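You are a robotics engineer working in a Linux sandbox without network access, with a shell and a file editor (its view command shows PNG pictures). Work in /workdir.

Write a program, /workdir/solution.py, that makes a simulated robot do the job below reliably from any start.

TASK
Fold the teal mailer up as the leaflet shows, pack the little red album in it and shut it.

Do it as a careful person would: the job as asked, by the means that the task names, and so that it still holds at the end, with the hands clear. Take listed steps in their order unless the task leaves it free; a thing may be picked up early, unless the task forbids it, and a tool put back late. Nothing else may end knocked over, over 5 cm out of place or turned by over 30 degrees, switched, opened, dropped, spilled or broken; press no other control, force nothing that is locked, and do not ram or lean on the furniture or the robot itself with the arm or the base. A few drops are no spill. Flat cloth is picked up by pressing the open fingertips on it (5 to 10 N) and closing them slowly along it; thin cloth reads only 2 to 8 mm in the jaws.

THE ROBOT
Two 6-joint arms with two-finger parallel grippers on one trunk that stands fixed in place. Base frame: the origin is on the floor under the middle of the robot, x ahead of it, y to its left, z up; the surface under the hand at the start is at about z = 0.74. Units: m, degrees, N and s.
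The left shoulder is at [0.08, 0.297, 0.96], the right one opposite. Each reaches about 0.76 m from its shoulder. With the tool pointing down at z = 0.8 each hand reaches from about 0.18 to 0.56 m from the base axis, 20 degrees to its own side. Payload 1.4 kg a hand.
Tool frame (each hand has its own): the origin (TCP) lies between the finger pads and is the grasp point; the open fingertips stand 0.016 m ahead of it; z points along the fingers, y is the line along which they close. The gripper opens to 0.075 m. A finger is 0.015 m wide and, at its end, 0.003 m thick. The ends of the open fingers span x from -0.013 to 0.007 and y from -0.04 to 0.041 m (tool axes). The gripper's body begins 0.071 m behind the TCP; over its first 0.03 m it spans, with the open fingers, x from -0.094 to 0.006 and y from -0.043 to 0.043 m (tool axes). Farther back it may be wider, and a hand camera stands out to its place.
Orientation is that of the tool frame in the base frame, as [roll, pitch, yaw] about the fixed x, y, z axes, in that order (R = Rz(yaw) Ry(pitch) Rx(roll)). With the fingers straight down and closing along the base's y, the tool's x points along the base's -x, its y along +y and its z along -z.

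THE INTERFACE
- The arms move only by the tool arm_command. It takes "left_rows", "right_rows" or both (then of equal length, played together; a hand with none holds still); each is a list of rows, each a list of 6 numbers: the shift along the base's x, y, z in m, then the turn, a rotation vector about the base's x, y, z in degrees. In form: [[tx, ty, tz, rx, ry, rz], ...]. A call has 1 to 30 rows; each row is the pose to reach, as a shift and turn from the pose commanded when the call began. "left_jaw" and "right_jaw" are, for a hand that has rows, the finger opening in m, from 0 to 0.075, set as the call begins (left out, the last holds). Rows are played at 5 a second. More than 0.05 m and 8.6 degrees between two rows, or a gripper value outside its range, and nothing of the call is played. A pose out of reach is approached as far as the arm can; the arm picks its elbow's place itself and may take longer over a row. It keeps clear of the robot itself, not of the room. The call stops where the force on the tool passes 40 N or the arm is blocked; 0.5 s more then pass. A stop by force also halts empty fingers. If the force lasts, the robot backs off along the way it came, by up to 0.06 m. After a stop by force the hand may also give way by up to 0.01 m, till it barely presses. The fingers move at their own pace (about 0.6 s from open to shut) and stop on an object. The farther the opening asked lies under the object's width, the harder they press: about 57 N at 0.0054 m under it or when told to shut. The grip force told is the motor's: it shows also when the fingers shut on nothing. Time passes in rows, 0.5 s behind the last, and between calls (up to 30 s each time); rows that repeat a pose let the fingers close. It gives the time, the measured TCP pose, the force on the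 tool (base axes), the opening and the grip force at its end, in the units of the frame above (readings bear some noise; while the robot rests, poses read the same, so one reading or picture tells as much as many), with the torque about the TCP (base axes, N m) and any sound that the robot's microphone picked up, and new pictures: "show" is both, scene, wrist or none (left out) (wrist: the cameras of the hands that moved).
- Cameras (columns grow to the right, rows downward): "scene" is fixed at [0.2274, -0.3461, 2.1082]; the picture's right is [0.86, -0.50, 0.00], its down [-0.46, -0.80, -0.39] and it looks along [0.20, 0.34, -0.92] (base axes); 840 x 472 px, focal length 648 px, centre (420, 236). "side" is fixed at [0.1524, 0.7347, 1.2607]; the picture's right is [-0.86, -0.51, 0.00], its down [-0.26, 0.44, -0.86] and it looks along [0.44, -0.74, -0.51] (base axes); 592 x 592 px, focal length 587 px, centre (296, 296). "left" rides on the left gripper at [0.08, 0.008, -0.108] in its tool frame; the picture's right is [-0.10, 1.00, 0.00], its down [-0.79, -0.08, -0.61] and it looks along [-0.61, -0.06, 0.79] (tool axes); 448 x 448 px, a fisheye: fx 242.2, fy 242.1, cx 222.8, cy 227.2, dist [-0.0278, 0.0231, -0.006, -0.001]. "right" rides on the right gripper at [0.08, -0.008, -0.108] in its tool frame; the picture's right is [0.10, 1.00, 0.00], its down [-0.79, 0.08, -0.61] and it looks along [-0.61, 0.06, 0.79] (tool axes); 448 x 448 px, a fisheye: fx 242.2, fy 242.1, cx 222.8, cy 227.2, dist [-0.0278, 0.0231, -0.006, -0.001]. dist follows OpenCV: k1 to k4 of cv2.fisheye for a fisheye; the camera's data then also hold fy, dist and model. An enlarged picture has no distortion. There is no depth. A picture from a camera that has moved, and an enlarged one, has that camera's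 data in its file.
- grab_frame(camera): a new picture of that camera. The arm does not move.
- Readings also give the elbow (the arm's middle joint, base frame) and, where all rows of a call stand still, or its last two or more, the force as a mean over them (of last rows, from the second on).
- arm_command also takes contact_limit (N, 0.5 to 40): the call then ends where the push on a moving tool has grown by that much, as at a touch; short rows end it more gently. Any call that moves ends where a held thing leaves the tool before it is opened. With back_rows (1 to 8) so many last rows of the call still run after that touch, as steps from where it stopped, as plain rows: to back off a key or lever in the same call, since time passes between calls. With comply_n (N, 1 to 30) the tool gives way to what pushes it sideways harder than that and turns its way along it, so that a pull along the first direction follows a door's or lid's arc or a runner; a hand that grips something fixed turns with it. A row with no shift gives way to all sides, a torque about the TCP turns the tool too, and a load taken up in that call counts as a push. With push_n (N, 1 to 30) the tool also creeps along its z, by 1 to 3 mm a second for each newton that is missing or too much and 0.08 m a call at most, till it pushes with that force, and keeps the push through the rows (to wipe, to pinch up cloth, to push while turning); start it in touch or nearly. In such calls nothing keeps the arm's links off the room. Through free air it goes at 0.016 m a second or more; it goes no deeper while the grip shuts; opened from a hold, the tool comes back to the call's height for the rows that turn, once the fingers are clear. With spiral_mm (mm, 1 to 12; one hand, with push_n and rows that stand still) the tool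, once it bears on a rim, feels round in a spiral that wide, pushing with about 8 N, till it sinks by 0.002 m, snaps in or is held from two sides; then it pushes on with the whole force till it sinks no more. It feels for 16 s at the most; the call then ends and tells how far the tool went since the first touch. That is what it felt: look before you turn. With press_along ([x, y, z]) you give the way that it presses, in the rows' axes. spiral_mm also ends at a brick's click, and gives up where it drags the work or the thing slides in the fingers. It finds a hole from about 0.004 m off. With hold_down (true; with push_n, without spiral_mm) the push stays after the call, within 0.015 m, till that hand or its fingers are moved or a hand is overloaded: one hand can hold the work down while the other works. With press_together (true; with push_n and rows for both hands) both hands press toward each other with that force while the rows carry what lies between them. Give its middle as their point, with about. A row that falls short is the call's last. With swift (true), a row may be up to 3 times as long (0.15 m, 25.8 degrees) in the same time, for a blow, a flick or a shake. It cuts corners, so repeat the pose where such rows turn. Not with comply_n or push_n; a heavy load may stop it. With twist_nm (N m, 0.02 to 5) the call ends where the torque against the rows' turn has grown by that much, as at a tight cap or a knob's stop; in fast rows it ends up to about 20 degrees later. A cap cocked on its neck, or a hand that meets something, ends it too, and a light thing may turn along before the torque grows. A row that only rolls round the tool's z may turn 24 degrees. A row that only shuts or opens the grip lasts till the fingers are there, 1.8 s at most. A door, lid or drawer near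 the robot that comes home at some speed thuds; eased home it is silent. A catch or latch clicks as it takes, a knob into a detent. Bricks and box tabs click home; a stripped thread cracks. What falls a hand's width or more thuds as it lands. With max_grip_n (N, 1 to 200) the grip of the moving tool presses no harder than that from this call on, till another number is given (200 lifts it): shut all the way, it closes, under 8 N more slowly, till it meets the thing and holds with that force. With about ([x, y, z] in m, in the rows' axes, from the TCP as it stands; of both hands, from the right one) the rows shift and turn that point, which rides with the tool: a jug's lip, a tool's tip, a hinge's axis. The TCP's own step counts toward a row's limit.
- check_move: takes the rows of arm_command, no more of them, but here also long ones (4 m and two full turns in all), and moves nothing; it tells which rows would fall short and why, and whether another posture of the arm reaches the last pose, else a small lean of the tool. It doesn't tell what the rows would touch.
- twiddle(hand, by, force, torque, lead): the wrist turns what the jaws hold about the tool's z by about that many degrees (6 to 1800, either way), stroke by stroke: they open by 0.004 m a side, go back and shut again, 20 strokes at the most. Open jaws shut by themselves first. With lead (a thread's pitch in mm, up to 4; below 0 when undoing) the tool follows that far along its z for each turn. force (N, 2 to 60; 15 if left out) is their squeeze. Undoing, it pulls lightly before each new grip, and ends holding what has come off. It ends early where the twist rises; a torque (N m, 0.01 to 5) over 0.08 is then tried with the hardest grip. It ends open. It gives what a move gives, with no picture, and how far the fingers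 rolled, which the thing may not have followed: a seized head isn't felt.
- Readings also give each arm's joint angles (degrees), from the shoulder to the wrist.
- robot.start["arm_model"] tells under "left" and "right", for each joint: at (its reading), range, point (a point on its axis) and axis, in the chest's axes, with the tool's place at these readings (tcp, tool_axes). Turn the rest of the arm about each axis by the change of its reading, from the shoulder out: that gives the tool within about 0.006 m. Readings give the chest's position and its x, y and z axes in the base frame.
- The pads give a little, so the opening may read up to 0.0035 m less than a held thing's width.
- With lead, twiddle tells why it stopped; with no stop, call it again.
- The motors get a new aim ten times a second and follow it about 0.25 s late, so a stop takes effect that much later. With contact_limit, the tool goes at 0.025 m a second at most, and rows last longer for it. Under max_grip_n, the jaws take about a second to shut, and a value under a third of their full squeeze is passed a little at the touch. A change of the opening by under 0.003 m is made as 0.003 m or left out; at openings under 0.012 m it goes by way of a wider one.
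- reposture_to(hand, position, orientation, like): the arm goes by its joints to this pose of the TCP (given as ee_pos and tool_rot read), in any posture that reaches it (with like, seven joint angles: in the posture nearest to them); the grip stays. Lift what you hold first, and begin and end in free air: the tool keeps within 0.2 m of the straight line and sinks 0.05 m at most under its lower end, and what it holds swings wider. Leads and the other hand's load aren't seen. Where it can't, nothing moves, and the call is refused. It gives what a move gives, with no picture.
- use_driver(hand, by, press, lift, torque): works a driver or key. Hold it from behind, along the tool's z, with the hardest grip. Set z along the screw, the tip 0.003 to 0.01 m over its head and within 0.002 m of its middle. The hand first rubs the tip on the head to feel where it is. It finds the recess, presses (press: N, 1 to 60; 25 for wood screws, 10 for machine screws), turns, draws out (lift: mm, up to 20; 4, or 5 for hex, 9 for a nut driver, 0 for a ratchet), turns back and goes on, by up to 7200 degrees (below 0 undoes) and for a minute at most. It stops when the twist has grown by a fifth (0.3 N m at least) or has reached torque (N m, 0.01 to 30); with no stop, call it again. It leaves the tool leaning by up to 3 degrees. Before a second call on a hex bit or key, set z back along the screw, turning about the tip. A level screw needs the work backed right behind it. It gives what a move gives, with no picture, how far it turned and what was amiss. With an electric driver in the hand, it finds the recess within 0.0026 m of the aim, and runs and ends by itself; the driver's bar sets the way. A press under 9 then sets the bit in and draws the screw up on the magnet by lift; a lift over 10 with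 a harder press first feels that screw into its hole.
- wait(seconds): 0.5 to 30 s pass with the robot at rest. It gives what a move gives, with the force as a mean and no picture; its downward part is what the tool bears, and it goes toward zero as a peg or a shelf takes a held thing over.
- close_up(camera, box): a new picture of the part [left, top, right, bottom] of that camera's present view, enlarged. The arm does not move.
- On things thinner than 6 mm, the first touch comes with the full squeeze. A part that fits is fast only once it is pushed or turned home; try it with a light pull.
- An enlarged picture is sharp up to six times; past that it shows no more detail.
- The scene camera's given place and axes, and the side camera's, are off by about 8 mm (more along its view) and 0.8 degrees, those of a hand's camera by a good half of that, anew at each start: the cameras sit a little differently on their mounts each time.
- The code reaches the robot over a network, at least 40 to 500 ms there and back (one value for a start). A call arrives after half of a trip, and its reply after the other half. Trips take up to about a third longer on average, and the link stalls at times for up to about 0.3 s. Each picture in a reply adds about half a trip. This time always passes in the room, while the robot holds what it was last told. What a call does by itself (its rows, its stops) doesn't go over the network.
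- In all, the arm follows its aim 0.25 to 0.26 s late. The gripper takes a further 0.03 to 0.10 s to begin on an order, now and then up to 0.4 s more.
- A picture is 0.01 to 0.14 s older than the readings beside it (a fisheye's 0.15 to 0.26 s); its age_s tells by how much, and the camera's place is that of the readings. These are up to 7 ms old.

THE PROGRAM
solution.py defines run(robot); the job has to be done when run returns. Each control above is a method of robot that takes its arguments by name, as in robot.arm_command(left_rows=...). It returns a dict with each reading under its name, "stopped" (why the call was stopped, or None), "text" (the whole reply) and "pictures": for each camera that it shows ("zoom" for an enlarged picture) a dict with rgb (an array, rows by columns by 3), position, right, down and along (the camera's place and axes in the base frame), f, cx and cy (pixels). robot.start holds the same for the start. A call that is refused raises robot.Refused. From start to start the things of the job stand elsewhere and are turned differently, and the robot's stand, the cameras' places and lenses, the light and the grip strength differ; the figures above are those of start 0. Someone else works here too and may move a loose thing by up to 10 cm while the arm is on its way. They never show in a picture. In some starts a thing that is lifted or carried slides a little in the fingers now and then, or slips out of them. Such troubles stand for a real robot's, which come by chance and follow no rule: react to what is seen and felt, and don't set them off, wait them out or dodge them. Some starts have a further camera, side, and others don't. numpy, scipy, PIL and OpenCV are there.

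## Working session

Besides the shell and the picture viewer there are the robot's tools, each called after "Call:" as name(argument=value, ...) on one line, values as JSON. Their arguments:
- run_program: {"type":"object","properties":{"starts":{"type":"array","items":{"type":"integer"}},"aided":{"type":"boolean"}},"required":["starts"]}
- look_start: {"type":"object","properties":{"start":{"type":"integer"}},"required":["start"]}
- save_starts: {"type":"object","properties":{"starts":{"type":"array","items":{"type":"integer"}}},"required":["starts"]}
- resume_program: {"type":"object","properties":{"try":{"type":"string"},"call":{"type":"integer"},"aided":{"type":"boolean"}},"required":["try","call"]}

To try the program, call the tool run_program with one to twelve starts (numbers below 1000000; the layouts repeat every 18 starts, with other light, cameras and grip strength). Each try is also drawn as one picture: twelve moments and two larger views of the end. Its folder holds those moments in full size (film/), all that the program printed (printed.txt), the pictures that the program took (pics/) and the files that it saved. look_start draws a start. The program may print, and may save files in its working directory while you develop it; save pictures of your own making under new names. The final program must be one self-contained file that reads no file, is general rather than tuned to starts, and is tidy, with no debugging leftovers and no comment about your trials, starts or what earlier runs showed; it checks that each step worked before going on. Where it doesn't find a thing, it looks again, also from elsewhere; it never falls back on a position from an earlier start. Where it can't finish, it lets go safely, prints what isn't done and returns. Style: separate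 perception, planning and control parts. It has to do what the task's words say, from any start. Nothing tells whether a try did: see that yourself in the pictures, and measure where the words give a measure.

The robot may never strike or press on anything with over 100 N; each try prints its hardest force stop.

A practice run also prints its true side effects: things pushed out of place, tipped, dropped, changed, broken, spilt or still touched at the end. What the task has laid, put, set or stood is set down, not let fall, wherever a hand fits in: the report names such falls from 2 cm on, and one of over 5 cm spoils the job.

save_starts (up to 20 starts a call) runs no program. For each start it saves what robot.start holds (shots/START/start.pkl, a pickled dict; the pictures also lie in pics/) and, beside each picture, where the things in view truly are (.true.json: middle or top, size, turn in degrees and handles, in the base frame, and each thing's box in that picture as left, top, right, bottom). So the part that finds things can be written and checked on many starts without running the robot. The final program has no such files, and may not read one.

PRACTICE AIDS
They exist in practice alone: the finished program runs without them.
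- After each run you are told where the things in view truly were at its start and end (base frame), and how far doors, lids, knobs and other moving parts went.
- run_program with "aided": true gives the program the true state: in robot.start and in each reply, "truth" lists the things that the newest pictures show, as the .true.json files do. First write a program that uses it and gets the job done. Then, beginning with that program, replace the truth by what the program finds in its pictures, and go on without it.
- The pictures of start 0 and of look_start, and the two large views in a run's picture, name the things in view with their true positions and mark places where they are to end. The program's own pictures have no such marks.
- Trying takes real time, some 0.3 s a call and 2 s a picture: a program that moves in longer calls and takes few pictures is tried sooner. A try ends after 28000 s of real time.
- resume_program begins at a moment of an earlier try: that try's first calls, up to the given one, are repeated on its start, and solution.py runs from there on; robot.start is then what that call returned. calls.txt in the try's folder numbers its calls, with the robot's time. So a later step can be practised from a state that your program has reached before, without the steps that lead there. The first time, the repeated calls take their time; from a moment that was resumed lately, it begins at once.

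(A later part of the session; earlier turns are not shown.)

```bash
cd /workdir && cat src/i_shut.py
```

```text
from h_fold import *

ALBUM_PICKING = vec(490, -160, TABLE + ALBUM_SIZE[2])
WING_GRIPS = {hand: Pinch(f"{hand} wing", SIDE[hand] * 110, 192.3, -90 - 42 * SIDE[hand], SIDE[hand]) for hand in HANDS}
TUCK_GRIP = Pinch("tuck", 50, 256.7, -112, 1)
LID_CREASE = vec(0, 59, 54.8)
BACKSTOP_TIP = pad(27)
SHUTTING_PLACE = flat_mailer(420, 25, -48)


def set_mailer_aside(bench):
    goal = placed(bench.box, 390, 90, -89)
    if bench.grips or norm(bench.box.origin - goal.origin) > 25 or abs(bench.box["yaw"] - goal["yaw"]) > 8:
        hold_left_wall(bench)
        bench.carry(bench.toward(goal), pressing(2))
        bench.let_go("left", 30)
        bench.lift_off("left", 60)
        bench.rest("left")
        bench.look(x=8, y=8, yaw=4)


def album_grasp(album, heading, height):
    """Jaws across the album's width, from whichever of its ends lies nearer the heading."""
    heading += wrap(album.yaw + 90 - heading, 180)
    R = tool(12, heading + 180, heading)
    return Pose(vec(*album.centre[:2], TABLE + height) - R @ TIP, R)


def roomier_heading(album, box):
    def room(heading):
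        grasp = album_grasp(album, heading, 7)
        return min(freedom("right", grasp, 75), cKDTree(box.cloud()).query(hand_points(grasp, 75))[0].min())

    return max((album.yaw + 90, album.yaw - 90), key=room)


def pick_album(bench):
    hands, hand = bench.hands, "right"
    bench.find_album([hand])
    for _ in range(4):
        slide_album(bench, ALBUM_PICKING)
        heading = roomier_heading(bench.album, bench.box)
        bench.travel(hand, album_grasp(bench.album, heading, 70), jaw=75, settle=True)
        album = bench.find_album([hand])
        above = album_grasp(album, heading, 35)
        if norm(above.p - hands[hand].aim.p) < 40 and norm(turn_of(above.R @ hands[hand].aim.R.T)) < 15:
            hands.go(hand, above)
            hands.settle(hand)
            hands.go(hand, album_grasp(album, heading, 7), step=10)
            hands.grip({hand: 0}, max_grip_n=30)
            say('album', hand)
            require(holds_album(bench), "the album was missed")
            return
    raise Setback("the album did not lie still")


def holds_album(bench):
    return bench.hands["right"].jaw == 0 and abs(bench.hands["right"].opening - ALBUM_SIZE[0]) < 5


def place_album(bench, trail):
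    """The hand leans away from the upright lid, so the album is set down by one edge first. trail gets the poses passed."""
    hands, hand = bench.hands, "right"
    height = bench.fingertip(hand)[2]

    def holding(x, y, up, force=ZERO):
        return at(bench.box.level(), (x, y, height + up), turn(12 * EX) @ tool(12, 180, 0), force=force)

    def follow(*poses):
        for pose in poses:
            hands.go(hand, pose, swing=8, hold=0)
            trail.append(pose)

    lifted, turned = shifted(hands[hand].aim, 14 * EZ), holding(250, 100, 18)
    follow(lifted, lifted._replace(p=turned.p), halfway(hand, lifted._replace(p=turned.p), turned), turned)
    bench.confirm()
    follow(holding(210, -18, 18), holding(165, -18, 74), holding(5, -18, 74), holding(5, 2, 70))
    say('above', hand); peek('above')
    bench.confirm()
    hands.go(hand, [holding(5, 4, 22), holding(5, 5, 8), holding(5, 5, 8, -3 * EZ)], step=12)
    say('down', hand)
    require(holds_album(bench), "the album slipped out of the fingers")
    hands.go(hand, holding(5, 5, 7), 66, hold=3, max_grip_n=200)
    hands.go(hand, drawn_back(hands[hand].aim, 80), hold=0)


def album_is_packed(bench):
    """Look into the mailer from above."""
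    bench.travel("right", at(bench.box.level(), (40, -20, 130), turn(12 * EX) @ tool(12, 180, 0)), jaw=66)
    box = bench.look(x=10, y=10, yaw=6)
    album = find_album([bench.eyes.wrist("right")], TABLE + CARD)
    note('   album in box', album and (box.own(album.centre).round(), wrap(album.yaw - box["yaw"] - 90, 180)))
    return album is not None and (np.abs(box.own(album.centre)[:2]) < (35, 25)).all()


def pack_album(bench):
    """Carry the album over; if that fails with it still in the fingers, it is put back."""
    hands = bench.hands
    if bench.album is None and album_is_packed(bench):
        return
    pick_album(bench)
    trail, bench.album = [hands["right"].aim], None
    try:
        place_album(bench, trail)
    except Setback:
        if holds_album(bench):
            hands.go("right", trail[::-1], step=15)
        raise
    require(album_is_packed(bench), "the album is not in the mailer")


def winged(box, angle, **angles):
    return box.but({"left wing": angle, "right wing": angle}, **angles)


def fold_wings(bench):
    """Take both wings, turn them in, and lower the lid until they stand between the side walls."""
    hands = bench.hands
    for hand in HANDS:
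        bench.travel(hand, drawn_back(WING_GRIPS[hand].pose(bench.box), 70), jaw=50)
    bench.confirm()
    hands.move({hand: WING_GRIPS[hand].pose(bench.box) for hand in HANDS}, step=15)
    hands.settle(*HANDS)
    bench.close_on(WING_GRIPS)
    bench.look()
    grips()
    bench.carry(bench.toward(winged(placed(bench.box, 462, 0, -90, back=89, lid=0), 0)), step=12)
    box = bench.look(x=8, y=8, yaw=4).level()
    grips()
    bench.carry([winged(box, wing, lid=lid) for wing, lid in ((20, 0), (40, 3), (60, 7), (80, 11), (90, 16))], swing=7)
    peek('twisted')
    bench.carry([winged(box, wing, lid=lid) for wing, lid in ((94, 23), (96, 31), (96, 38))], swing=4)
    peek('swung')
    bench.carry([winged(bench.box, 92)])
    bench.look(lid=6, z=3, pitch=4)
    grips()


def lower_lid(bench):
    """Change over to the tuck flap, and bend the lid down so that it stays half shut."""
    hands = bench.hands
    bench.release("right", 36)
    bench.look(lid=6, z=3, pitch=4, roll=3, yaw=4)
    bench.travel("right", drawn_back(TUCK_GRIP.pose(bench.box), 45), jaw=50, settle=True)
    bench.look()
    hands.go("right", TUCK_GRIP.pose(bench.box), step=12)
    bench.close_on({"right": TUCK_GRIP})
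    hands.go("right", TUCK_GRIP.pose(bench.box, -2.5 * EZ))
    bench.release("left", 36, 55)
    bench.travel("left", at(bench.box.level(), (-170, 30, 110), tool(42, -5, -165)))
    box = bench.look(x=8, y=8, yaw=4, lid=6, pitch=4).level()
    grips()
    with suppress(Halt):
        bench.carry([box.but(lid=lid, tuck=tuck) for lid, tuck in ((46, -3), (58, -15), (70, -15), (82, -20))], pressing(2.5), step=12, hold=15)
    peek('lid down')
    bench.carry([box.but(lid=62, tuck=-10)] + [placed(box, 462 - 42 * t, 25 * t, -90 + 42 * t, lid=52, tuck=-5) for t in (0.1, 0.4, 0.7, 1)], pressing(1))
    bench.release("right", 40, 50)
    bench.box = bench.box.but(lid=47, tuck=0)
    bench.look(x=10, y=10, yaw=6, lid=8, tuck=6)


def along(angle):
    """Direction of the lid, or of the tuck flap, turned forward from upright by the angle."""
    return vec(0, -sin(angle), cos(angle))


def tuck_point(lid, tuck, distance):
    return LID_CREASE + 114.4 * along(lid) + distance * along(lid + tuck)


def backstop(box, y=63, force=0):
    """One left fingertip behind the back wall, the other over its upper edge."""
    return at(box, (0, y, 46), tool(58, -55, -158), BACKSTOP_TIP, (0, -force, -0.2 * force))


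def ready_backstop(bench):
    box = bench.box.level()
    require(norm(box.origin - SHUTTING_PLACE.origin) < 80, "the mailer has slid too far from its place")
    if norm(bench.hands["left"].aim.p - backstop(box).p) > 25:
        bench.travel("left", shifted(backstop(box, 78), 8 * EZ), jaw=27, settle=True)
    return box


def push_against_backstop(bench, poses, jaws=(), share=0.65):
    """A halt lets both hands go slack, so the move is then taken up again."""
    box = bench.box.level()
    for way in (poses, poses[-1:], poses[-1:]):
        stops = [backstop(box, force=share * max(0, pose.force @ box.axes[:, 1])) for pose in way]
        with suppress(Halt):
            bench.hands.move({"right": way, "left": stops}, jaws, step=8)
            return


def guide(bench, stages, gain=0.7):
    """Take the right hand through poses and openings, allowing at each for its error and the mailer's give at the one before."""
    box, correction = bench.box.level(), ZERO
    for pose, opening in stages:
        push_against_backstop(bench, [shifted(pose, correction)], {"right": opening})
        error = (bench.hands["right"].pose.p - pose.p) @ box.axes - (bench.fingertip("left", BACKSTOP_TIP)[1] - 63) * EY
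        correction = np.clip(correction - gain * box.axes @ error, -20, 20)
        note('   want', error.round()); say('astride', 'right', pad(opening)); say('stop', 'left', BACKSTOP_TIP); peek('astride')


def on_lid(box, lid, push=0, off=0):
    inward = along(lid + 90)
    return at(box, LID_CREASE + 95 * along(lid) - (off + CARD / 2) * inward, turn(10 * EX) @ tool(0, 0, 0), force=push * inward)


def tuck_is_in(box):
    return box["lid"] > 66 and tuck_point(box["lid"], box["tuck"], 46.3)[1] > -60


def bend_tuck(bench):
    """Bend the tuck flap down over the front wall with the fingers' sloping edges."""
    hands, edge = bench.hands, vec(-20, 0, 0)

    def wedge(lid, tuck, slope, along_lid=0, across=0, off=0):
        point = tuck_point(lid, tuck, 46.3)
        force = along_lid * unit(LID_CREASE - point) + across * along(lid + tuck + 90)
        return at(bench.box.level(), point + off * along(90 - slope), tool(37 - slope, 90, -90), edge, force)

    lid, tuck = bench.box["lid"], bench.box["tuck"]
    if tuck > 66 or tuck > 20 and lid > 62:
        return
    ready_backstop(bench)
    bench.travel("right", wedge(lid, tuck, 40, off=22), jaw=20, settle=True)
    lid = bench.confirm()["lid"]
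    hands.go("left", backstop(bench.box.level()), step=10)
    hands["right"].contact = edge
    lowering = [(lid, tuck, 42), (lid + 5, tuck, 45, 2, 1), (max(lid + 5, 70), tuck, 48, 2.5, 2), (87, tuck, 48, 3.5, 3)]
    bending = [stage for stage in ((87, 20, 46, 4, 4.5), (86, 45, 35, 3, 5), (84, 62, 22, 2, 5.5), (83, 70, 15, 2, 6)) if stage[1] > tuck]
    push_against_backstop(bench, [wedge(*stage) for stage in lowering])
    push_against_backstop(bench, [wedge(*stage) for stage in bending])
    say('wedge', 'right', edge); say('stop', 'left', BACKSTOP_TIP); peek('wedge')
    push_against_backstop(bench, [wedge(84, 62, 20), wedge(84, 40, 25, off=15), wedge(74, 28, 30, off=25)])
    hands["right"].contact = TIP
    bench.box = bench.box.but(lid=72, tuck=30)
    bench.look(unless=[dict(lid=73, tuck=0), dict(lid=60, tuck=45)], x=8, y=8, yaw=6, lid=10, tuck=12)
    require(bench.box["tuck"] > 20, "the tuck flap's crease did not give")


def overfold_tuck(bench):
    """Push the tuck flap's edge round with a finger pad, then squeeze the fold between the jaws."""
    hands, box = bench.hands, bench.box.level()

    def on_edge(lid, tuck, lean, opening, push=0, off=0, depth=bench.varied(8, 11, 6, 12)):
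        point = tuck_point(lid, tuck, 46.3)
        return at(box, point - off * EY, turn(lean * EX) @ tool(0, 0, 0), pad(opening) - depth * EZ, push * unit(LID_CREASE - point))

    def astride(lid, tuck, lean, push, depth):
        opening = min(75, (46.3 * sin(tuck) + CARD + depth * sin(lid - lean)) / cos(lid - lean))
        pose = on_edge(lid, tuck, lean, opening, push, depth=depth)
        return pose._replace(force=pose.force - (tuck > 125) * EZ), opening

    def span():
        return bench.fingertip("left", BACKSTOP_TIP)[1] - bench.fingertip("right", pad(hands["right"].jaw))[1]

    if box["tuck"] > 68:
        return
    ready_backstop(bench)
    bench.travel("right", shifted(on_edge(box["lid"], box["tuck"], 17, 75, off=12), 25 * EZ), jaw=75, settle=True)
    box = bench.confirm().level()
    hands.go("left", backstop(box), step=10)
    lid, tuck = box["lid"] + 1, box["tuck"]
    hands.go("right", on_edge(lid, tuck, 17, 75, off=10), step=10)
    hands.settle("right")
    push_against_backstop(bench, [on_edge(lid, tuck, 17, 75, off=-3), on_edge(lid, tuck, 17, 75, 2), on_edge(min(lid - 3, 74), tuck + 12, 15, 75, 5)])
    say('astride', 'right', pad(75)); say('stop', 'left', BACKSTOP_TIP); peek('astride')
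    for push in (6.5, 7.5, 8.5, 9.5, 10.5, 12):
        push_against_backstop(bench, [on_edge(71, 55, 17, 75, push)])
        note('   want', push); say('astride', 'right', pad(75)); say('stop', 'left', BACKSTOP_TIP); peek('astride')
        if span() < 134:
            break
    require(span() > 108, "the finger lost the tuck flap's edge")
    push_against_backstop(bench, [on_edge(60, 100, 17, 70, 3)], {"right": 70})
    require(span() > 100, "the finger lost the tuck flap's edge")
    say('astride', 'right', pad(72)); say('stop', 'left', BACKSTOP_TIP); peek('astride')
    stages = ((57, 122, 21, 2.5, 9), (56, 140, 29, 1.5, 11), (56, 140, 29, 1.5, 11), (52, 112, 20, 0.5, 17))
    guide(bench, [astride(*stage) for stage in stages], 0.5)
    push_against_backstop(bench, [on_edge(51, 85, 20, 75, depth=16), on_edge(50, 72, 20, 75, off=6, depth=14)], {"right": 75})
    say('astride', 'right', pad(75)); say('stop', 'left', BACKSTOP_TIP); peek('astride')
    hands.go("right", on_edge(50, 72, 20, 75, off=10, depth=-20), step=10)
    bench.box = box.but(lid=50, tuck=76)
    bench.look(unless=[dict(lid=60, tuck=48), dict(lid=33, tuck=77), dict(lid=lid, tuck=tuck)], x=8, y=8, yaw=6, lid=8, tuck=12)
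    require(bench.box["tuck"] > 62, "the tuck flap did not stay folded")


def enter_tuck(bench):
    """With one fingertip on the tuck flap and one on the lid, guide the flap in behind the front wall."""
    hands, box, lean = bench.hands, bench.box.level(), 26

    def on_flap(lid, tuck, opening, push=0, down=0, off=0, reach=33):
        inward = along(lid + tuck + 90)
        point = tuck_point(lid, tuck, reach) - (off + CARD / 2) * inward
        return at(box, point, turn(lean * EX) @ tool(0, 0, 0), pad(opening), push * inward + down * along(lid + 90))

    def on_both(lid, tuck, opening, *forces):
        return on_flap(lid, tuck, opening, *forces, reach=opening * sin(lean + 90 - lid) / sin(tuck) - 2)

    if tuck_is_in(box):
        return
    ready_backstop(bench)
    bench.travel("right", shifted(on_flap(box["lid"], box["tuck"], 56, off=16), 20 * EZ), jaw=56, settle=True)
    box = bench.confirm().level()
    lid, tuck = box["lid"], box["tuck"]
    hands.move({"left": backstop(box), "right": on_flap(lid, tuck, 56, off=14)}, step=10)
    hands.settle("right")
    push_against_backstop(bench, [on_flap(lid, tuck, 46)], {"right": 46})
    push_against_backstop(bench, [on_flap(55, 95, 46, 2.3), on_flap(55, 112, 46, 3.2)])
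    say('flap', 'right', pad(46)); say('stop', 'left', BACKSTOP_TIP); peek('astride')
    guide(bench, [(on_both(lid, tuck, 38, 2.2, 1.8), 38) for lid, tuck in ((58, 115), (63, 115), (68, 114), (73, 112), (77, 110), (78, 109))])
    back = bench.fingertip("right", pad(-38))
    push_against_backstop(bench, [at(box, back, turn(12 * EX) @ tool(0, 0, 0), pad(-58))], {"right": 58})
    say('open', 'right', pad(58)); peek('open')
    hands.go("right", shifted(hands["right"].aim, 30 * EZ), step=12)
    bench.box = box.but(lid=73, tuck=100)
    bench.look(unless=[dict(lid=68, tuck=70), dict(lid=55, tuck=77)], x=8, y=8, yaw=6, lid=6, tuck=10)
    require(tuck_is_in(bench.box), "the tuck flap did not go in behind the front wall")


def press_lid(bench):
    hands, box = bench.hands, bench.box.level()
    bench.withdraw("left")
    bench.travel("right", on_lid(box, box["lid"], off=20), jaw=0, settle=True)
    box = bench.confirm().level()
    hands.go("right", [on_lid(box, box["lid"]), on_lid(box, max(80, box["lid"]), 3), on_lid(box, 90, 5), on_lid(box, 90, 7)], step=8, hold=10)
    say('press', 'right'); peek('press')
    bench.lift_off("right", 60)
    bench.box = box.but(lid=90, tuck=90)
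    bench.rest(*HANDS)
    bench.look(unless=[dict(lid=73, tuck=100), dict(lid=68, tuck=70), dict(lid=80, tuck=50)], x=8, y=8, yaw=4, lid=6, tuck=6)
    require(bench.box["lid"] > 82 and bench.box["tuck"] > 80, "the lid did not stay shut")
```

```bash
cd /workdir && cat src/g_job.py src/e_plan.py
```

```text
from f_control import *

WORK_PLACE = flat_mailer(380, 70, -80)
ALBUM_PARKING = vec(600, -185, TABLE + ALBUM_SIZE[2])


class Bench:
    """What is known of the things on the table, and the moves that all steps share."""

    def __init__(self, robot):
        self.hands = Hands(robot)
        self.eyes = Eyes(robot, self.hands)
        self.box, self.album = None, None
        self.grips, self.locked = {}, set()
        self.attempt = 0

    def varied(self, *values):
        """Another value for each attempt at a stage."""
        return values[self.attempt % len(values)]

    def things(self):
        points = [np.full((1, 3), 1e4)]
        if self.box is not None:
            points.append(self.box.cloud())
        if self.album is not None:
            corners = album_corners(self.album)
            points += [np.linspace(a, b, 8) for a in corners[:4] for b in corners[:4]]
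        return np.vstack(points)

    def travel(self, hand, goal, jaw=None, settle=False):
        """Through free air, round the things and the other hand."""
        arm, other = self.hands[hand], self.hands[OTHER[hand]]
        obstacle = np.vstack([hand_points(other.pose, other.opening), wrist_points(other.hand, other.pose)])
        for room in (25, 45, 70):
            with suppress(Halt):
                way, _ = plan_way(hand, arm.aim, goal, max(arm.jaw, jaw or 0), self.things(), obstacle, room)
                self.hands.go(hand, way, jaw, step=35, swing=8)
                if settle:
                    self.hands.settle(hand)
                return
        raise Setback(f"the {hand} hand found no way")

    def rest(self, *hands):
        for hand in hands:
            if norm(self.hands[hand].aim.p - rest_pose(hand).p) > 20:
                self.travel(hand, rest_pose(hand))

    def find_flat(self, hands=()):
        """Search the whole table for the flat mailer, with the hands' cameras too if the fixed ones don't show it."""
        views = [self.eyes.enlarged(camera, vec((150, -250, TABLE), (150, 450, TABLE), (750, 450, TABLE), (750, -250, TABLE)))
                 for camera in self.eyes.fixed] + [self.eyes.wrist(hand) for hand in hands]
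        box, share = find_flat_mailer(views)
        if share < 0.55 and not hands:
            for hand in HANDS:
                self.travel(hand, reach_out(hand, vec(330, -150 * SIDE[hand], TABLE + 230), 5))
            return self.find_flat(HANDS)
        require(share > 0.5, "the flat mailer was not found")
        self.box = fit_edges(views, box, dict(x=30, y=30, yaw=10), (8, 0.8), (20, 12, 8, 5, 3)).box

    def look(self, hands=HANDS, unless=(), **spread):
        """Update the mailer's state; spread names what is less certain than usual, unless lists other angles that it may have."""
        usual = dict(x=5, y=5, z=0.7, yaw=2, pitch=0.7, roll=0.7, **{name: 2.5 for name in HINGES if name not in self.locked})
        spread = {**usual, **{name.replace("_", " "): sigma for name, sigma in spread.items()}}
        guesses = [self.box.but(angles) for angles in ({}, *unless)]
        views = self.eyes.views(self.box, hands)
        fit = best_fit(views, [fit_mailer(views, guess, spread) for guess in guesses])
        if fit.agreeing < 150 or bare_share(views, fit.box) > 0.22:
            seen(views, fit, spread)
            views = self.eyes.views(self.box, hands, 160)
            guesses += [relocate(views, guess) for guess in guesses]
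            fit = best_fit(views, [fit_mailer(views, guess, {**spread, "x": 10, "y": 10, "yaw": 6}) for guess in guesses])
        seen(views, fit, spread)
        require(fit.agreeing > 40, "the mailer was not seen")
        self.box = fit.box
        self.grips = {hand: grip.as_held(self.box, self.hands[hand].pose) for hand, grip in self.grips.items()}
        return self.box

    def confirm(self):
        """Look again after the hands have travelled to the loose mailer."""
        before, box = self.box, self.look(x=10, y=10, yaw=6)
        require(norm(box.origin - before.origin) < 15 and abs(box["yaw"] - before["yaw"]) < 8, "the mailer was moved")
        return box

    def fingertip(self, hand, tip=TIP):
        """Where it is, in the mailer's frame."""
        pose = self.hands[hand].pose
        return self.box.own(pose.p + pose.R @ tip)

    def close_on(self, grips, thickness=(1.2, 4.0), **options):
        self.hands.grip(dict.fromkeys(grips, 0), **options)
        for hand, grip in grips.items():
            require(thickness[0] < self.hands[hand].opening < thickness[1], f"the {hand} hand missed the {grip.panel} panel")
            self.grips[hand] = grip

    def let_go(self, hand, opening):
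        self.grips.pop(hand, None)
        self.hands.go(hand, self.hands[hand].aim._replace(force=ZERO), opening, hold=4, max_grip_n=200)

    def release(self, hand, opening, distance=60):
        self.let_go(hand, opening)
        self.hands.go(hand, drawn_back(self.hands[hand].aim, distance), step=15, hold=0)

    def withdraw(self, hand):
        """From wherever the hand is to its resting place."""
        arm = self.hands[hand]
        arm.contact = TIP
        if norm(arm.aim.p - rest_pose(hand).p) > 20:
            with suppress(Halt):
                self.release(hand, min(75, arm.opening + 20) if arm.opening > 1.2 else 0, 50)
            self.rest(hand)
        self.grips.pop(hand, None)

    def carry(self, states, forces=lambda hand, state: ZERO, step=14, **options):
        """Take the mailer through the states with the hands that hold it."""
        self.hands.move({hand: [above_table(grip.pose(state, forces(hand, state)), 3) for state in states]
                         for hand, grip in self.grips.items()}, step=step, **options)
        self.box = states[-1]
        for hand in self.grips:
            require(self.hands[hand].opening > 1.2, f"the card slipped out of the {hand} hand")

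    def toward(self, goal, count=None):
        count = count or int(max(abs(goal[name] - self.box[name]) for name in goal if name not in "xyz") / 12) + 1
        return [self.box.toward(goal, share) for share in np.arange(1, count + 1) / count]

    def hold_down(self, hand, point, R, force):
        self.travel(hand, at(self.box, point + 40 * EZ, R), jaw=0)
        self.hands.go(hand, [at(self.box, point, R), at(self.box, point, R, force=-force * EZ)], step=12)

    def lift_off(self, hand, height=45):
        pose = self.hands[hand].aim._replace(force=ZERO)
        self.hands.go(hand, [pose, shifted(pose, height * EZ)], step=15, hold=0)

    def find_album(self, hands=()):
        place = vec((300, -350, TABLE), (300, 100, TABLE), (850, 100, TABLE), (850, -350, TABLE))
        if self.album is not None:
            place = self.album.centre + 110 * np.array([EX, EY, -EX, -EY])
        album = find_album([self.eyes.enlarged("scene", place)] + [self.eyes.wrist(hand) for hand in hands])
        for point in (vec(480, -200, TABLE + 200), vec(480, -50, TABLE + 200), vec(380, -150, TABLE + 200)):
            if album is None:
                self.travel("right", reach_out("right", point, 20))
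                album = find_album([self.eyes.snap("scene"), self.eyes.wrist("right")])
        require(album is not None, "the album was not found")
        self.album = album
        return album


def calibrate(bench):
    """Learn the errors of arms and cameras by looking at the flat mailer from many sides."""
    hands, eyes = bench.hands, bench.eyes
    bench.rest(*HANDS)
    bench.find_flat()
    box, random, sightings = bench.box, np.random.default_rng(1), {hand: [] for hand in HANDS}
    eyes.align("scene", box)
    for hand in HANDS:
        arm, poses = hands[hand], survey_poses(hand, box, random)
        waiting = [next(poses) for _ in range(13)]
        while waiting:
            nearest = min(range(len(waiting)), key=lambda i: norm(joints(hand, waiting[i]) - joints(hand, arm.aim)))
            bench.travel(hand, waiting.pop(nearest), jaw=75)
            view = eyes.snap(hand)
            nominal = view.position, view.axes
            view.position, view.axes = arm.errors.true_camera(*nominal, arm.reading, arm.travel)
            if found := sight_camera(view, box):
                sightings[hand].append(Sighting(arm.reading, arm.travel, nominal, *found))
        require(len(sightings[hand]) >= 8, f"the {hand} hand's camera did not see the mailer")
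        bench.rest(hand)
    after = fit_edges([eyes.enlarged("scene", box.cloud())], box, dict(x=30, y=30, yaw=10))
    require(after.agreeing > 100 and norm(after.box.origin - box.origin) < 3, "the mailer was moved")
    errors, bench.box, misfit = solve_arm_errors(sightings, box)
    require(misfit < 1.5, "the pictures of the mailer disagree")
    for hand in HANDS:
        hands[hand].errors = errors[hand]
        hands[hand].aim = hands[hand].pose
    for camera in list(eyes.fixed):
        if not eyes.align(camera, bench.box) and camera != "scene":
            del eyes.fixed[camera]


def slide_album(bench, goal):
    """Put the closed fingertips on the album and draw it along the table."""
    hands, hand = bench.hands, "right"
    for _ in range(4):
        top = bench.album.centre + EZ * ALBUM_SIZE[2] / 2
        if norm(top - goal) < 25:
            return
        inward = unit((SHOULDER[hand] - top) * [1, 1, 0]) * (12 if norm(top - SHOULDER[hand]) > 650 else 0)
        lean = least_lean(hand, [top + inward + 40 * EZ, top + inward, goal])
        bench.travel(hand, reach_out(hand, top + inward + 40 * EZ, lean), jaw=75, settle=True)
        if norm(bench.find_album([hand]).centre + EZ * ALBUM_SIZE[2] / 2 - top) > 20:
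            continue
        start, end, press = top + inward, goal + inward, -6 * EZ
        hands.grip({hand: 0})
        hands.go(hand, [reach_out(hand, start, lean), reach_out(hand, start, lean, press)], step=10)
        way = [reach_out(hand, point, lean, press + 2.5 * unit(end - start)) for point in np.linspace(start, end, 6)[1:]]
        hands.go(hand, way + [reach_out(hand, end, lean), reach_out(hand, end + 60 * EZ, lean)], step=12)
        hands.grip({hand: 75})
        bench.album = bench.album._replace(centre=goal - EZ * ALBUM_SIZE[2] / 2)
        bench.find_album([hand])
    raise Setback("the album could not be slid")


def lay_out(bench):
    """Make room, and draw the flat mailer to where both hands can work on it."""
    hands = bench.hands
    for _ in range(4):
        bench.rest(*HANDS)
        bench.find_flat()
        box = bench.look((), z=0.01, pitch=0.01, roll=0.01, left_top=8).level()
        spots, states = drag_plan(box, WORK_PLACE)
        swept = np.vstack([state.cloud() for state in states + [flat_mailer(350, 30, -55), flat_mailer(360, 50, -100)]])
        album = bench.find_album()
        if album.centre[0] < 560 or cKDTree(swept).query(album.centre)[0] < 70:
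            slide_album(bench, ALBUM_PARKING)
        if norm(box.origin - WORK_PLACE.origin) < 20 and abs(box["yaw"] - WORK_PLACE["yaw"]) < 6:
            return

        def touch(hand, state, up=0, force=ZERO):
            return reach_out(hand, state.origin + state.axes @ spots[hand][0] + up * EZ, spots[hand][1], force)

        for hand in HANDS:
            bench.travel(hand, touch(hand, box, 35), jaw=0)
        if norm(bench.look(x=20, y=20, yaw=6).origin - box.origin) > 8:
            continue
        hands.move({hand: [touch(hand, box), touch(hand, box, force=-8 * EZ)] for hand in HANDS}, step=12)
        hands.move({hand: [touch(hand, b, force=5.5 * unit((touch(hand, b).p - touch(hand, a).p) * [1, 1, 0]) - 8 * EZ)
                           for a, b in zip(states, states[1:])] for hand in HANDS}, step=10)
        bench.box = WORK_PLACE
        hands.move({hand: [touch(hand, WORK_PLACE, force=-4 * EZ), touch(hand, WORK_PLACE, 60)] for hand in HANDS}, step=12)
    raise Setback("the mailer could not be drawn to the work place")
from d_see import *


def tool(lean, toward, x_heading):
    """Fingers down, then leaned so that they point toward one azimuth; the tool's x began along the other."""
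    return turn(cross(bearing(toward), EZ) * lean) @ frame(-EZ, bearing(x_heading))


def hand_tool(hand, lean, toward, x_heading):
    """As tool for the right hand, mirrored for the left."""
    return tool(lean, toward, x_heading) if hand == "right" else tool(lean, 180 - toward, 180 - x_heading)


def pad(opening):
    """The end of the finger on the tool's y side; a negative opening gives the other one."""
    return vec(-2, opening / 2, 16)


def at(box, point, R, tip=TIP, force=ZERO):
    """The pose with its tip at a point; point, orientation and force are in the mailer's frame."""
    R = box.axes @ R
    return Pose(box.origin + box.axes @ np.asarray(point, float) - R @ tip, R, box.axes @ np.asarray(force, float))


def reach_out(hand, point, lean, force=ZERO):
    """Fingertips at a point of the base frame, leaning away from the hand's shoulder."""
    out = azimuth(point - SHOULDER[hand])
    R = tool(lean, out, out + 180)
    return Pose(point - R @ TIP, R, np.asarray(force, float))


def drawn_back(pose, distance):
    return Pose(pose.p - pose.R[:, 2] * distance, pose.R)


def shifted(pose, shift):
    return Pose(pose.p + shift, pose.R, pose.force)


def halfway(hand, start, goal):
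    """Between two poses, turned the way round that the joints allow."""
    return Pose((start.p + goal.p) / 2, linkage(hand, (joints(hand, start) + joints(hand, goal)) / 2)[0].R)


def above_table(pose, opening):
    """Raised as far as is needed to keep the hand off the table."""
    return shifted(pose, max(0, TABLE + 7 - hand_points(pose, opening)[:, 2].min()) * EZ)


def rest_pose(hand):
    return reach_out(hand, vec(260, -400 * SIDE[hand], 905), 0)


class Pinch(namedtuple("Pinch", "panel x y heading flip z", defaults=[CARD / 2])):
    """A grip on a panel: place of the TCP and heading of the fingers in the flat blank; flip is the side of the tool's y."""

    def pose(self, box, force=ZERO):
        R, t = box.frames()[self.panel]
        z, y = bearing(self.heading), self.flip * EZ
        return Pose(R @ vec(self.x, self.y, self.z) + t, R @ np.array([cross(y, z), y, z]).T, box.axes @ np.asarray(force, float))

    def as_held(self, box, pose):
        R, t = box.frames()[self.panel]
        x, y, _ = (pose.p - t) @ R
        return self._replace(x=x, y=y, heading=self.heading + wrap(azimuth(pose.R[:, 2] @ R) - self.heading))


def plan_way(hand, start, goal, opening, things, other_hand, room=25.0):
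    """Poses that lead through free air from start to goal, and what is left of the cost of coming near anything."""
    trees = cKDTree(things), cKDTree(other_hand)
    q0, q1, rotation = joints(hand, start), joints(hand, goal), turn_of(goal.R @ start.R.T)
    tips = start.p + start.R @ TIP, goal.p + goal.R @ TIP

    def way(x, by_joints):
        for t in np.linspace(0, 1, 13)[1:]:
            s = np.clip((t - x[6]) / (1 - x[6] - x[7]), 0, 1)
            R = linkage(hand, q0 + (q1 - q0) * s)[0].R if by_joints and t < 1 else turn(rotation * s) @ start.R
            detour = [np.interp(t, [0, 0.25, 0.75, 1], [0, a, b, 0]) for a, b in zip(x[:3], x[3:6])]
            yield Pose(tips[0] * (1 - t) + tips[1] * t + detour - R @ TIP, R)

    def gaps(pose):
        points = hand_points(pose, opening)
        body = np.vstack([points, wrist_points(hand, pose)])
        return vec(trees[0].query(body, distance_upper_bound=room)[0].min(),
                   trees[1].query(body, distance_upper_bound=room + 15)[0].min() - 15,
                   points[:, 2].min() - TABLE + 5, trunk_gap(points), 4 * margin(hand, pose))

    def cost(x, by_joints, bound):
        total, q = (norm(x[:3]) + norm(x[3:6])) / 330, q0
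        for pose in list(way(x, by_joints))[:-1]:
            before, q = q, joints(hand, pose)
            total += max(0, np.abs(q - before).max() - 25) / 5 + 10 * np.sum(np.maximum(0, 1 - gaps(pose) / room) ** 2)
            if total > bound:
                break
        return total

    best = (1e9, None, None)
    for by_joints in (False, True):
        for up in (0, 50, 100):
            x = vec(0, 0, up, 0, 0, up, 0.1, 0.1)
            best = min(best, (cost(x, by_joints, best[0]), x, by_joints), key=lambda entry: entry[0])
    random = np.random.default_rng(0)
    for _ in range(150):
        if best[0] < 0.8:
            break
        x = best[1] + random.normal(size=8) * np.repeat([30, 0.1], [6, 2]) * (random.random(8) < 0.5)
        x[6:] = np.clip(x[6:], 0, 0.4)
        by_joints = best[2] ^ (random.random() < 0.15)
        best = min(best, (cost(x, by_joints, best[0]), x, by_joints), key=lambda entry: entry[0])
    return list(way(*best[1:])), best[0]


def freedom(hand, pose, opening=0.0, other_hand=None):
    """Millimetres of room toward the robot's body and its joint limits."""
    room = 4 * margin(hand, pose)
    if room > 0:
        points = hand_points(pose, opening)
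        room = min(room, trunk_gap(points))
        if other_hand is not None:
            room = min(room, cKDTree(other_hand).query(points)[0].min() - 15)
    return room


def survey_poses(hand, box, random):
    """Endless varied poses over the work place from which the hand's camera sees the flat mailer."""
    middle = box.origin + 50 * box.axes[:, 1]
    while True:
        R = turn(-90 * EZ) @ hand_tool(hand, random.uniform(0, 60), random.uniform(60, 260), random.uniform(-180, 180))
        tip = random.uniform([280, -110 - 40 * SIDE[hand], TABLE + 60], [500, 190 - 40 * SIDE[hand], TABLE + 150])
        pose = Pose(tip - R @ TIP, R)
        sight = middle - pose.p - R @ vec(80, 0, -108)
        if unit(sight) @ R @ vec(-0.61, 0, 0.79) > 0.8 and norm(sight) > 200 and freedom(hand, pose, 75) > 40:
            points = hand_points(pose, 75)
            if points[:, 2].min() > TABLE + 50 and points[:, 0].max() < 560:
                yield pose


def drag_plan(box, goal):
    """A spot on the flat blank and a lean for each hand's fingertips, and the mailer's states on the way."""
    steps = int(max(norm(goal.origin - box.origin) / 20, abs(goal["yaw"] - box["yaw"]) / 8)) + 1
    states = [box.toward(goal, share) for share in np.linspace(0, 1, steps + 1)]

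    def room(choice):
        least = 70
        for state in states[:-1:2] + states[-1:]:
            left, right = (reach_out(hand, state.origin + state.axes @ spot, lean) for hand, (spot, lean) in zip(HANDS, choice))
            least = min(least, freedom("left", left), freedom("right", right, 0, hand_points(left, 0)))
        return least

    lefts = [(vec(x, y, CARD), lean) for x, y in ((-125, 0), (-110, 85), (-50, 150), (-30, 205)) for lean in (20, 12, 5)]
    rights = [(vec(x, y, CARD), lean) for x, y in ((120, 0), (165, 10)) for lean in (20, 35)]
    return dict(zip(HANDS, max(((a, b) for a in lefts for b in rights), key=room))), states


def least_lean(hand, points):
    """The smallest lean with which the fingertips reach all the points."""
    return max(range(10, 80, 5), key=lambda lean: min(10, *(margin(hand, reach_out(hand, p, lean)) for p in points)))
```

```bash
cd /workdir && cp solution.py /tmp/stub.py && cp -r src /tmp/src_122 && python dev/build.py /tmp/built.py && cat src/c_arm.py && cat dev/harness.py
```

```text
1983 lines; longest 154 ; unused: []
from a_math import *

HANDS = ("left", "right")
SIDE = {"left": -1, "right": 1}
OTHER = {"left": "right", "right": "left"}
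SHOULDER = {"left": vec(60, 300, 960), "right": vec(60, -300, 960)}
LIMITS = np.array([[-140, 140], [-88, 118], [22, 175], [-88, 88], [-88, 88], [-118, 118.0]])
UPPER_ARM, FOREARM, WRIST, ELBOW_BEND = 264.0, 252.2, 74.1, 13.76
WRIST_TO_TCP = vec(44, 0, 166.2)
TIP = vec(-2, 0, 15.5)
BACKLASH = vec(0.17, 0.1, 0.1, 0.1, 0.1, 0.1)

Pose = namedtuple("Pose", "p R force", defaults=[ZERO])


def joints(hand, pose):
    """Azimuth, shoulder, elbow, wrist pitch, wrist yaw and roll. Too far a pose gives an elbow beyond its limit."""
    wrist = pose.p - pose.R @ WRIST_TO_TCP - SHOULDER[hand]
    heading = azimuth(wrist)
    R = turn(-EZ * heading) @ pose.R
    pitch = np.degrees(np.arctan2(R[0, 2], R[2, 2])) % 360
    out, up = np.hypot(*wrist[:2]) - 20 - WRIST * sin(pitch), wrist[2] - WRIST * cos(pitch)
    c = (out ** 2 + up ** 2 - UPPER_ARM ** 2 - FOREARM ** 2) / (2 * UPPER_ARM * FOREARM)
    elbow = np.degrees(np.arccos(max(c, -1)) if c < 1 else 1 - c)
    bend = max(elbow, LIMITS[2, 0] - ELBOW_BEND)
    shoulder = azimuth((up, out)) - azimuth((UPPER_ARM + FOREARM * cos(bend), FOREARM * sin(bend)))
    x = vec(cos(pitch), 0, -sin(pitch))
    return vec(heading, shoulder, elbow + ELBOW_BEND, pitch - shoulder - bend - ELBOW_BEND,
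               np.degrees(np.arcsin(np.clip(R[1, 2], -1, 1))), azimuth((R[:, 0] @ x, R[:, 0] @ cross(R[:, 2], x))))


def linkage(hand, q):
    """The tool's pose, and a point and the axis of each joint."""
    pitch = q[1] + q[2] + q[3]
    links = [vec(sin(a), 0, cos(a)) for a in (q[1], q[1] + q[2] - ELBOW_BEND, pitch)]
    points = np.cumsum([ZERO, 20 * EX, UPPER_ARM * links[0], FOREARM * links[1], WRIST * links[2], ZERO], 0)
    z, x0 = links[2] * cos(q[4]) + EY * sin(q[4]), vec(cos(pitch), 0, -sin(pitch))
    x = x0 * cos(q[5]) + cross(z, x0) * sin(q[5])
    A = turn(EZ * q[0])
    R, points = A @ np.array([x, cross(z, x), z]).T, points @ A.T + SHOULDER[hand]
    return Pose(points[4] + R @ WRIST_TO_TCP, R), points, np.array([EZ, EY, EY, EY, -x0, z]) @ A.T


def margin(hand, pose):
    """Degrees from the nearest joint limit."""
    q = joints(hand, pose)
    return min((q - LIMITS[:, 0]).min(), (LIMITS[:, 1] - q).min())


class ArmErrors:
    """How an arm differs from its readings: joint zeros, shift and tilt of its foot, seat of its camera."""

    USUAL = vec(0, 1, 0, 0, 0, 0, 0, 0, 0, 0, -1, 0, 0, 0, 0, 0, 0)
    SPREAD = vec(0.6, 0.8, 0.5, 2, 2, 2, 8, 5, 5, 0.4, 0.4, 5, 5, 5, 0.5, 0.5, 0.5)

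    def __init__(self, hand, values=np.zeros(17)):
        self.hand, self.zeros, self.shift, self.seat = hand, values[:6], values[6:9], values[11:]
        self.tilt = turn([*values[9:11], 0])

    def true_pose(self, reading, travel):
        """travel holds the sign of each joint's last motion."""
        p, R, _ = linkage(self.hand, joints(self.hand, reading) + self.zeros - BACKLASH * travel)[0]
        return Pose(self.tilt @ (p - SHOULDER[self.hand]) + SHOULDER[self.hand] + self.shift, self.tilt @ R)

    def read_joints(self, pose):
        p = self.tilt.T @ (pose.p - self.shift - SHOULDER[self.hand]) + SHOULDER[self.hand]
        return joints(self.hand, Pose(p, self.tilt.T @ pose.R)) - self.zeros

    def true_camera(self, position, axes, reading, travel):
        true = self.true_pose(reading, travel)
        R = true.R @ reading.R.T
        return true.p + R @ (position - reading.p + axes @ self.seat[:3]), R @ axes @ turn(self.seat[3:])


def block(near, far, step):
    """Points on the frustum between two rectangles, each given as x0, x1, y0, y1, z."""
    points, layers = [], np.linspace(near, far, int(abs(near[4] - far[4]) / step) + 2)
    for x0, x1, y0, y1, z in layers:
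        for x in np.linspace(x0, x1, int((x1 - x0) / step) + 2):
            points += [(x, y, z) for y in np.linspace(y0, y1, int((y1 - y0) / step) + 2)
                       if x in (x0, x1) or y in (y0, y1) or z in (near[4], far[4])]
    return np.array(points)


def tube(a, b, radius, step=16):
    around = np.linspace(0, 360, max(3, int(6.3 * radius / step)), endpoint=False)
    ring = np.c_[cos(around), sin(around), 0 * around] @ frame(b - a, vec(3, 5, 8)).T * radius
    return np.vstack([(np.linspace(a, b, int(norm(b - a) / step) + 2)[:, None] + ring).reshape(-1, 3), a, b])


FINGER = np.vstack([block((-8, 5, 0, 2.5, 16), (-35, 6, 0, 11, -20), 8), block((-35, 6, 0, 11, -20), (-60, 6, 0, 26, -48), 14),
                    block((-60, 6, 0, 26, -48), (-94, 6, 0, 26, -58), 16), block((-94, 6, 0, 26, -58), (-94, 6, 0, 26, -75), 18)])
PALM = np.vstack([block((-94, 6, -43, 43, -71), (-94, 6, -43, 43, -95), 16), tube(vec(-44, 0, -90), vec(-44, 0, -195), 30),
                  block((70, 98, -20, 20, -100), (70, 98, -20, 20, -130), 15), tube(vec(-15, 0, -140), vec(80, 0, -120), 7),
                  block((-95, -70, -12, 12, -95), (-95, -70, -12, 12, -125), 15)])


def hand_points(pose, opening):
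    finger = FINGER + EY * opening / 2
    return np.vstack([finger, finger * [1, -1, 1], PALM]) @ pose.R.T + pose.p


def wrist_points(hand, pose):
    _, points, axes = linkage(hand, joints(hand, pose))
    return np.vstack([tube(points[4] + 20 * axes[4], points[4] + 85 * axes[4], 32),
                      tube(points[3] + 40 * axes[4], points[4] + 40 * axes[4], 35),
                      tube(points[3] - 35 * axes[3], points[3] + 35 * axes[3], 35), tube(points[2], points[3], 35, 25)])


def trunk_gap(points):
    """Least distance to the plate that carries the arms."""
    outside = np.maximum(np.maximum(vec(-100, -390, 850) - points, points - vec(135, 390, 895)), 0)
    return np.linalg.norm(outside, axis=1).min()
"""dev wrapper: notes, truth comparison, overlays, state save/resume"""
import sys,pickle,time,os,traceback,copy; sys.path.insert(0,'/workdir/src')
import g_job,f_control,e_plan,d_see,h_fold,i_shut,j_run
from j_run import *
np.set_printoptions(precision=1,suppress=True,linewidth=200)
LOG=open('notes.txt','a')
def note(*a): print(*a,file=LOG,flush=True)
ab=lambda k:''.join(w[0] for w in k.split())
TRUE={'front wall':'front','back wall':'back','lid':'lid','tuck flap':'tuck'}
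for s in ('left','right'): TRUE.update({f'{s} front ear':f'{s} front ear',f'{s} back ear':f'{s} back ear',f'{s} lid wing':f'{s} wing',f'{s} outer wall':f'{s} outer',f'{s} wall top':f'{s} top',f'{s} inner wall':f'{s} inner'})
class Proxy:
    def __init__(s,robot,side=True):
        s.robot=robot; s.n=0; s.truth={}; s.Refused=robot.Refused; s.start=dict(robot.start); s.last=robot.start; s.take(robot.start)
        if not side: s.start['pictures']={k:v for k,v in s.start['pictures'].items() if k!='side'}
    def take(s,r):
        if 'left_ee_pos' in r: s.last=r
        for t in r.get('truth') or []: s.truth[t['name'].replace('teal mailer ','')]=dict(t,n=s.n)
    def __getattr__(s,name):
        def call(**k):
            s.n+=1; r=getattr(s.robot,name)(**k); s.take(r)
            extra=[l[:150] for l in r['text'].split('\n') if l and not any(l.startswith(x) for x in ('time','left_','right_','chest','left joints allow','right joints allow','stops so far'))] if name=='arm_command' else []
            if extra: note('   !',s.n,extra)
            return r
        return call
G={}
def draw(view,m,size=400):
    im=np.ascontiguousarray(view.data['rgb'][...,::-1]).copy(); st=m.stacked(); P=rim_points(st); px=view.project(P); vis=unhidden(st,rim_points(st,out=1.0),view.position)
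    for p,v in zip(px,vis):
        if v and np.abs(p).max()<5000: cv2.circle(im,(int(p[0]*8),int(p[1]*8)),7,(255,0,255),-1,cv2.LINE_AA,3)
    H,W=im.shape[:2]
    if W>H: c=int(np.clip(np.median(px[:,0]),H//2,W-H//2)); im=im[:,c-H//2:c+H//2]
    return cv2.resize(im,(size,size),interpolation=cv2.INTER_AREA)
def compare(box,since):
    R=G['robot']; T=R.truth; out=[]; m=T.get('teal mailer')
    if m and m['n']>=since:
        off=G.get('off',np.zeros(3)); p=turn(EZ*off[2])@(np.array([*m['centre'][:2],0])*1000-G.get('c0',ZERO))+G.get('c0',ZERO)+[*off[:2],0]
        out.append(f"dxy={(box.origin-p)[:2].round().astype(int)} dyaw={box['yaw']-m['yaw']-off[2]:.0f} tilt={m['tilt']}")
    for k,v in T.items():
        if k in TRUE and v['n']>=since and (abs(v['now'])>4 or abs(box[TRUE[k]])>4) and not (TRUE[k] in G['bench'].locked and abs(v['now']-90)<3):
            e=box[TRUE[k]]-v['now']; out.append(f"{ab(TRUE[k])}={v['now']:.0f}"+(f"({e:+.0f})" if abs(e)>=2.5 else ''))
    return ' '.join(out)
def seen(views,fit,spread):
    R=G['robot']; m=fit.box; box=G['bench'].box
    note(f"  [{R.n}] look {m.origin[:2].round().astype(int)} {m['yaw']:.0f} z{m['z']-TABLE:.0f} p{m['pitch']:.0f} r{m['roll']:.0f} n{fit.agreeing} b{100*bare_share(views,m):.0f} |",compare(m,R.n-len(views)+1) if R.truth else ' '.join(f"{ab(k)}={m[k]:.0f}" for k in HINGES if abs(m[k])>4 and k not in G['bench'].locked))
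    cv2.imwrite(f'look_{R.n:04d}.jpg',np.hstack([draw(v,m) for v in views]))
    pickle.dump(([({k:(cv2.imencode('.png',x)[1] if k=='rgb' else x) for k,x in v.data.items()},v.position,v.axes) for v in views],dict(box),spread,dict(m),{k:v for k,v in R.truth.items() if v['n']>R.n-len(views)},G.get('off'),G.get('c0')),open(f'look_{R.n:04d}.pkl','wb'))
def say(tag,hand,tip=TIP):
    b=G['bench']; a=b.hands[hand]; p=a.pose; r=G['robot'].last
    note(f"  [{G['robot'].n}] {tag} {hand[0]} {b.box.own(p.p+p.R@tip).round().astype(int)} e={((p.p-a.aim.p)@b.box.axes).round().astype(int)} F={(np.array(r[hand+'_contact_force'])@b.box.axes).round().astype(int)} w={a.opening:.1f}")
def way_logged(hand,*a,**k):
    t=time.time(); way,cost=e_plan.plan_way(hand,*a,**k)
    if cost>3: note(f'    [{G["robot"].n}] travel {hand} cost {cost:.1f}')
    return way,cost
def album_logged(views,*a,**k):
    A=d_see.find_album(views,*a,**k); t=G['robot'].truth.get('little red album')
    note(f'  [{G["robot"].n}] album',A and (A.centre.round(),round(A.yaw)),(A.centre[:2]-np.array(t['centre'][:2])*1000-G.get('off',ZERO)[:2],round(wrap(A.yaw-t['yaw'],180))) if A and t else '')
    pickle.dump(([({k:(cv2.imencode('.png',x)[1] if k=='rgb' else x) for k,x in v.data.items()},v.position,v.axes) for v in views],a,t,G.get('off')),open(f'album_{G["robot"].n:04d}.pkl','wb')); return A
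def solve_logged(S,box):
    out=d_see.solve_arm_errors(S,box); pickle.dump((S,dict(box)),open('sightings.pkl','wb')); t=G['robot'].truth.get('teal mailer')
    if t: G['c0']=np.array([*t['centre'][:2],0])*1000; G['off']=np.r_[out[1].origin[:2]-G['c0'][:2],out[1]['yaw']-t['yaw']]
    note('  calib',[len(v) for v in S.values()],f'misfit {out[2]:.2f}','off',G.get('off')); return out
g_job.seen=seen; g_job.plan_way=way_logged; g_job.find_album=i_shut.find_album=album_logged; g_job.solve_arm_errors=solve_logged; g_job.say=say; g_job.note=note
def save(name):
    b=G['bench']; R=G['robot']
    if G.get('saved')==R.n: return
    G['saved']=R.n
    st=dict(n=R.n,arms=b.hands.arms,offsets=b.eyes.offsets,fixed={k:v.data for k,v in b.eyes.fixed.items()},bench={k:v for k,v in vars(b).items() if k not in('hands','eyes')},G={k:G[k] for k in('off','c0') if k in G})
    pickle.dump(st,open(f'state_{R.n}.pkl','wb')); note(f'=== {name} done at call {R.n}')
def peek(tag):
    if G.get("nopeek"): return
    b=G['bench']; R=G['robot']; n=R.n; b.eyes.enlarged('scene',b.box.cloud()); T=R.truth; m=T.get('teal mailer')
    note(f'  [{R.n}] peek {tag}:',f"tilt={m['tilt']}" if m and m['tilt']>1 else '',*[f"{ab(TRUE[k])}={v['now']:.0f}" for k,v in T.items() if k in TRUE and v['n']>n and abs(v['now'])>G.get('least',4) and not (TRUE[k] in b.locked and abs(v['now']-90)<3)])
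def grips(): note('   grips',*[f'{h[0]}:{g.x:.0f},{g.y:.0f},{g.heading:.0f}' for h,g in G['bench'].grips.items()])
for M in (g_job,h_fold,i_shut,j_run): M.mark=save; M.say=say; M.note=note; M.peek=peek; M.grips=grips
def begin(robot,resume=None,side=True):
    R=G['robot']=Proxy(robot,side)
    if resume:
        st=pickle.load(open(f'/workdir/runs/{resume[0]}/state_{resume[1]}.pkl','rb')); R.n=st['n']; G.update(st['G'])
        b=Bench.__new__(Bench); b.hands=Hands.__new__(Hands); b.hands.robot=R; b.hands.heard=''; b.hands.arms=st['arms']
        b.eyes=Eyes.__new__(Eyes); b.eyes.robot=R; b.eyes.hands=b.hands; b.eyes.offsets=st['offsets']; b.eyes.fixed={k:View(v) for k,v in st['fixed'].items() if side or k=='scene'}; b.attempt=0; vars(b).update(st['bench'])
    else: b=Bench(R)
    G['bench']=b; return b
def steps(robot,names,resume=None,side=True):
    b=begin(robot,resume,side)
    for f in names:
        try: f(b)
        except Setback as e: note('SETBACK',f.__name__,e,'at call',G['robot'].n); return
        except Exception: note(traceback.format_exc()[-900:]); return
        save(f.__name__)
def stages(robot,first=0,last=99,resume=None,side=True,extra=()):
    b=begin(robot,resume,side)
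    for _,*S in list(extra)+STAGES[first:last]:
        try: carry_out(b,S)
        except Setback as e: note('GAVE UP',e,'at call',G['robot'].n); break
        except Exception: note(traceback.format_exc()[-900:]); return
    if last>=len(STAGES):
        for h in HANDS:
            with suppress(Setback): b.withdraw(h)
```

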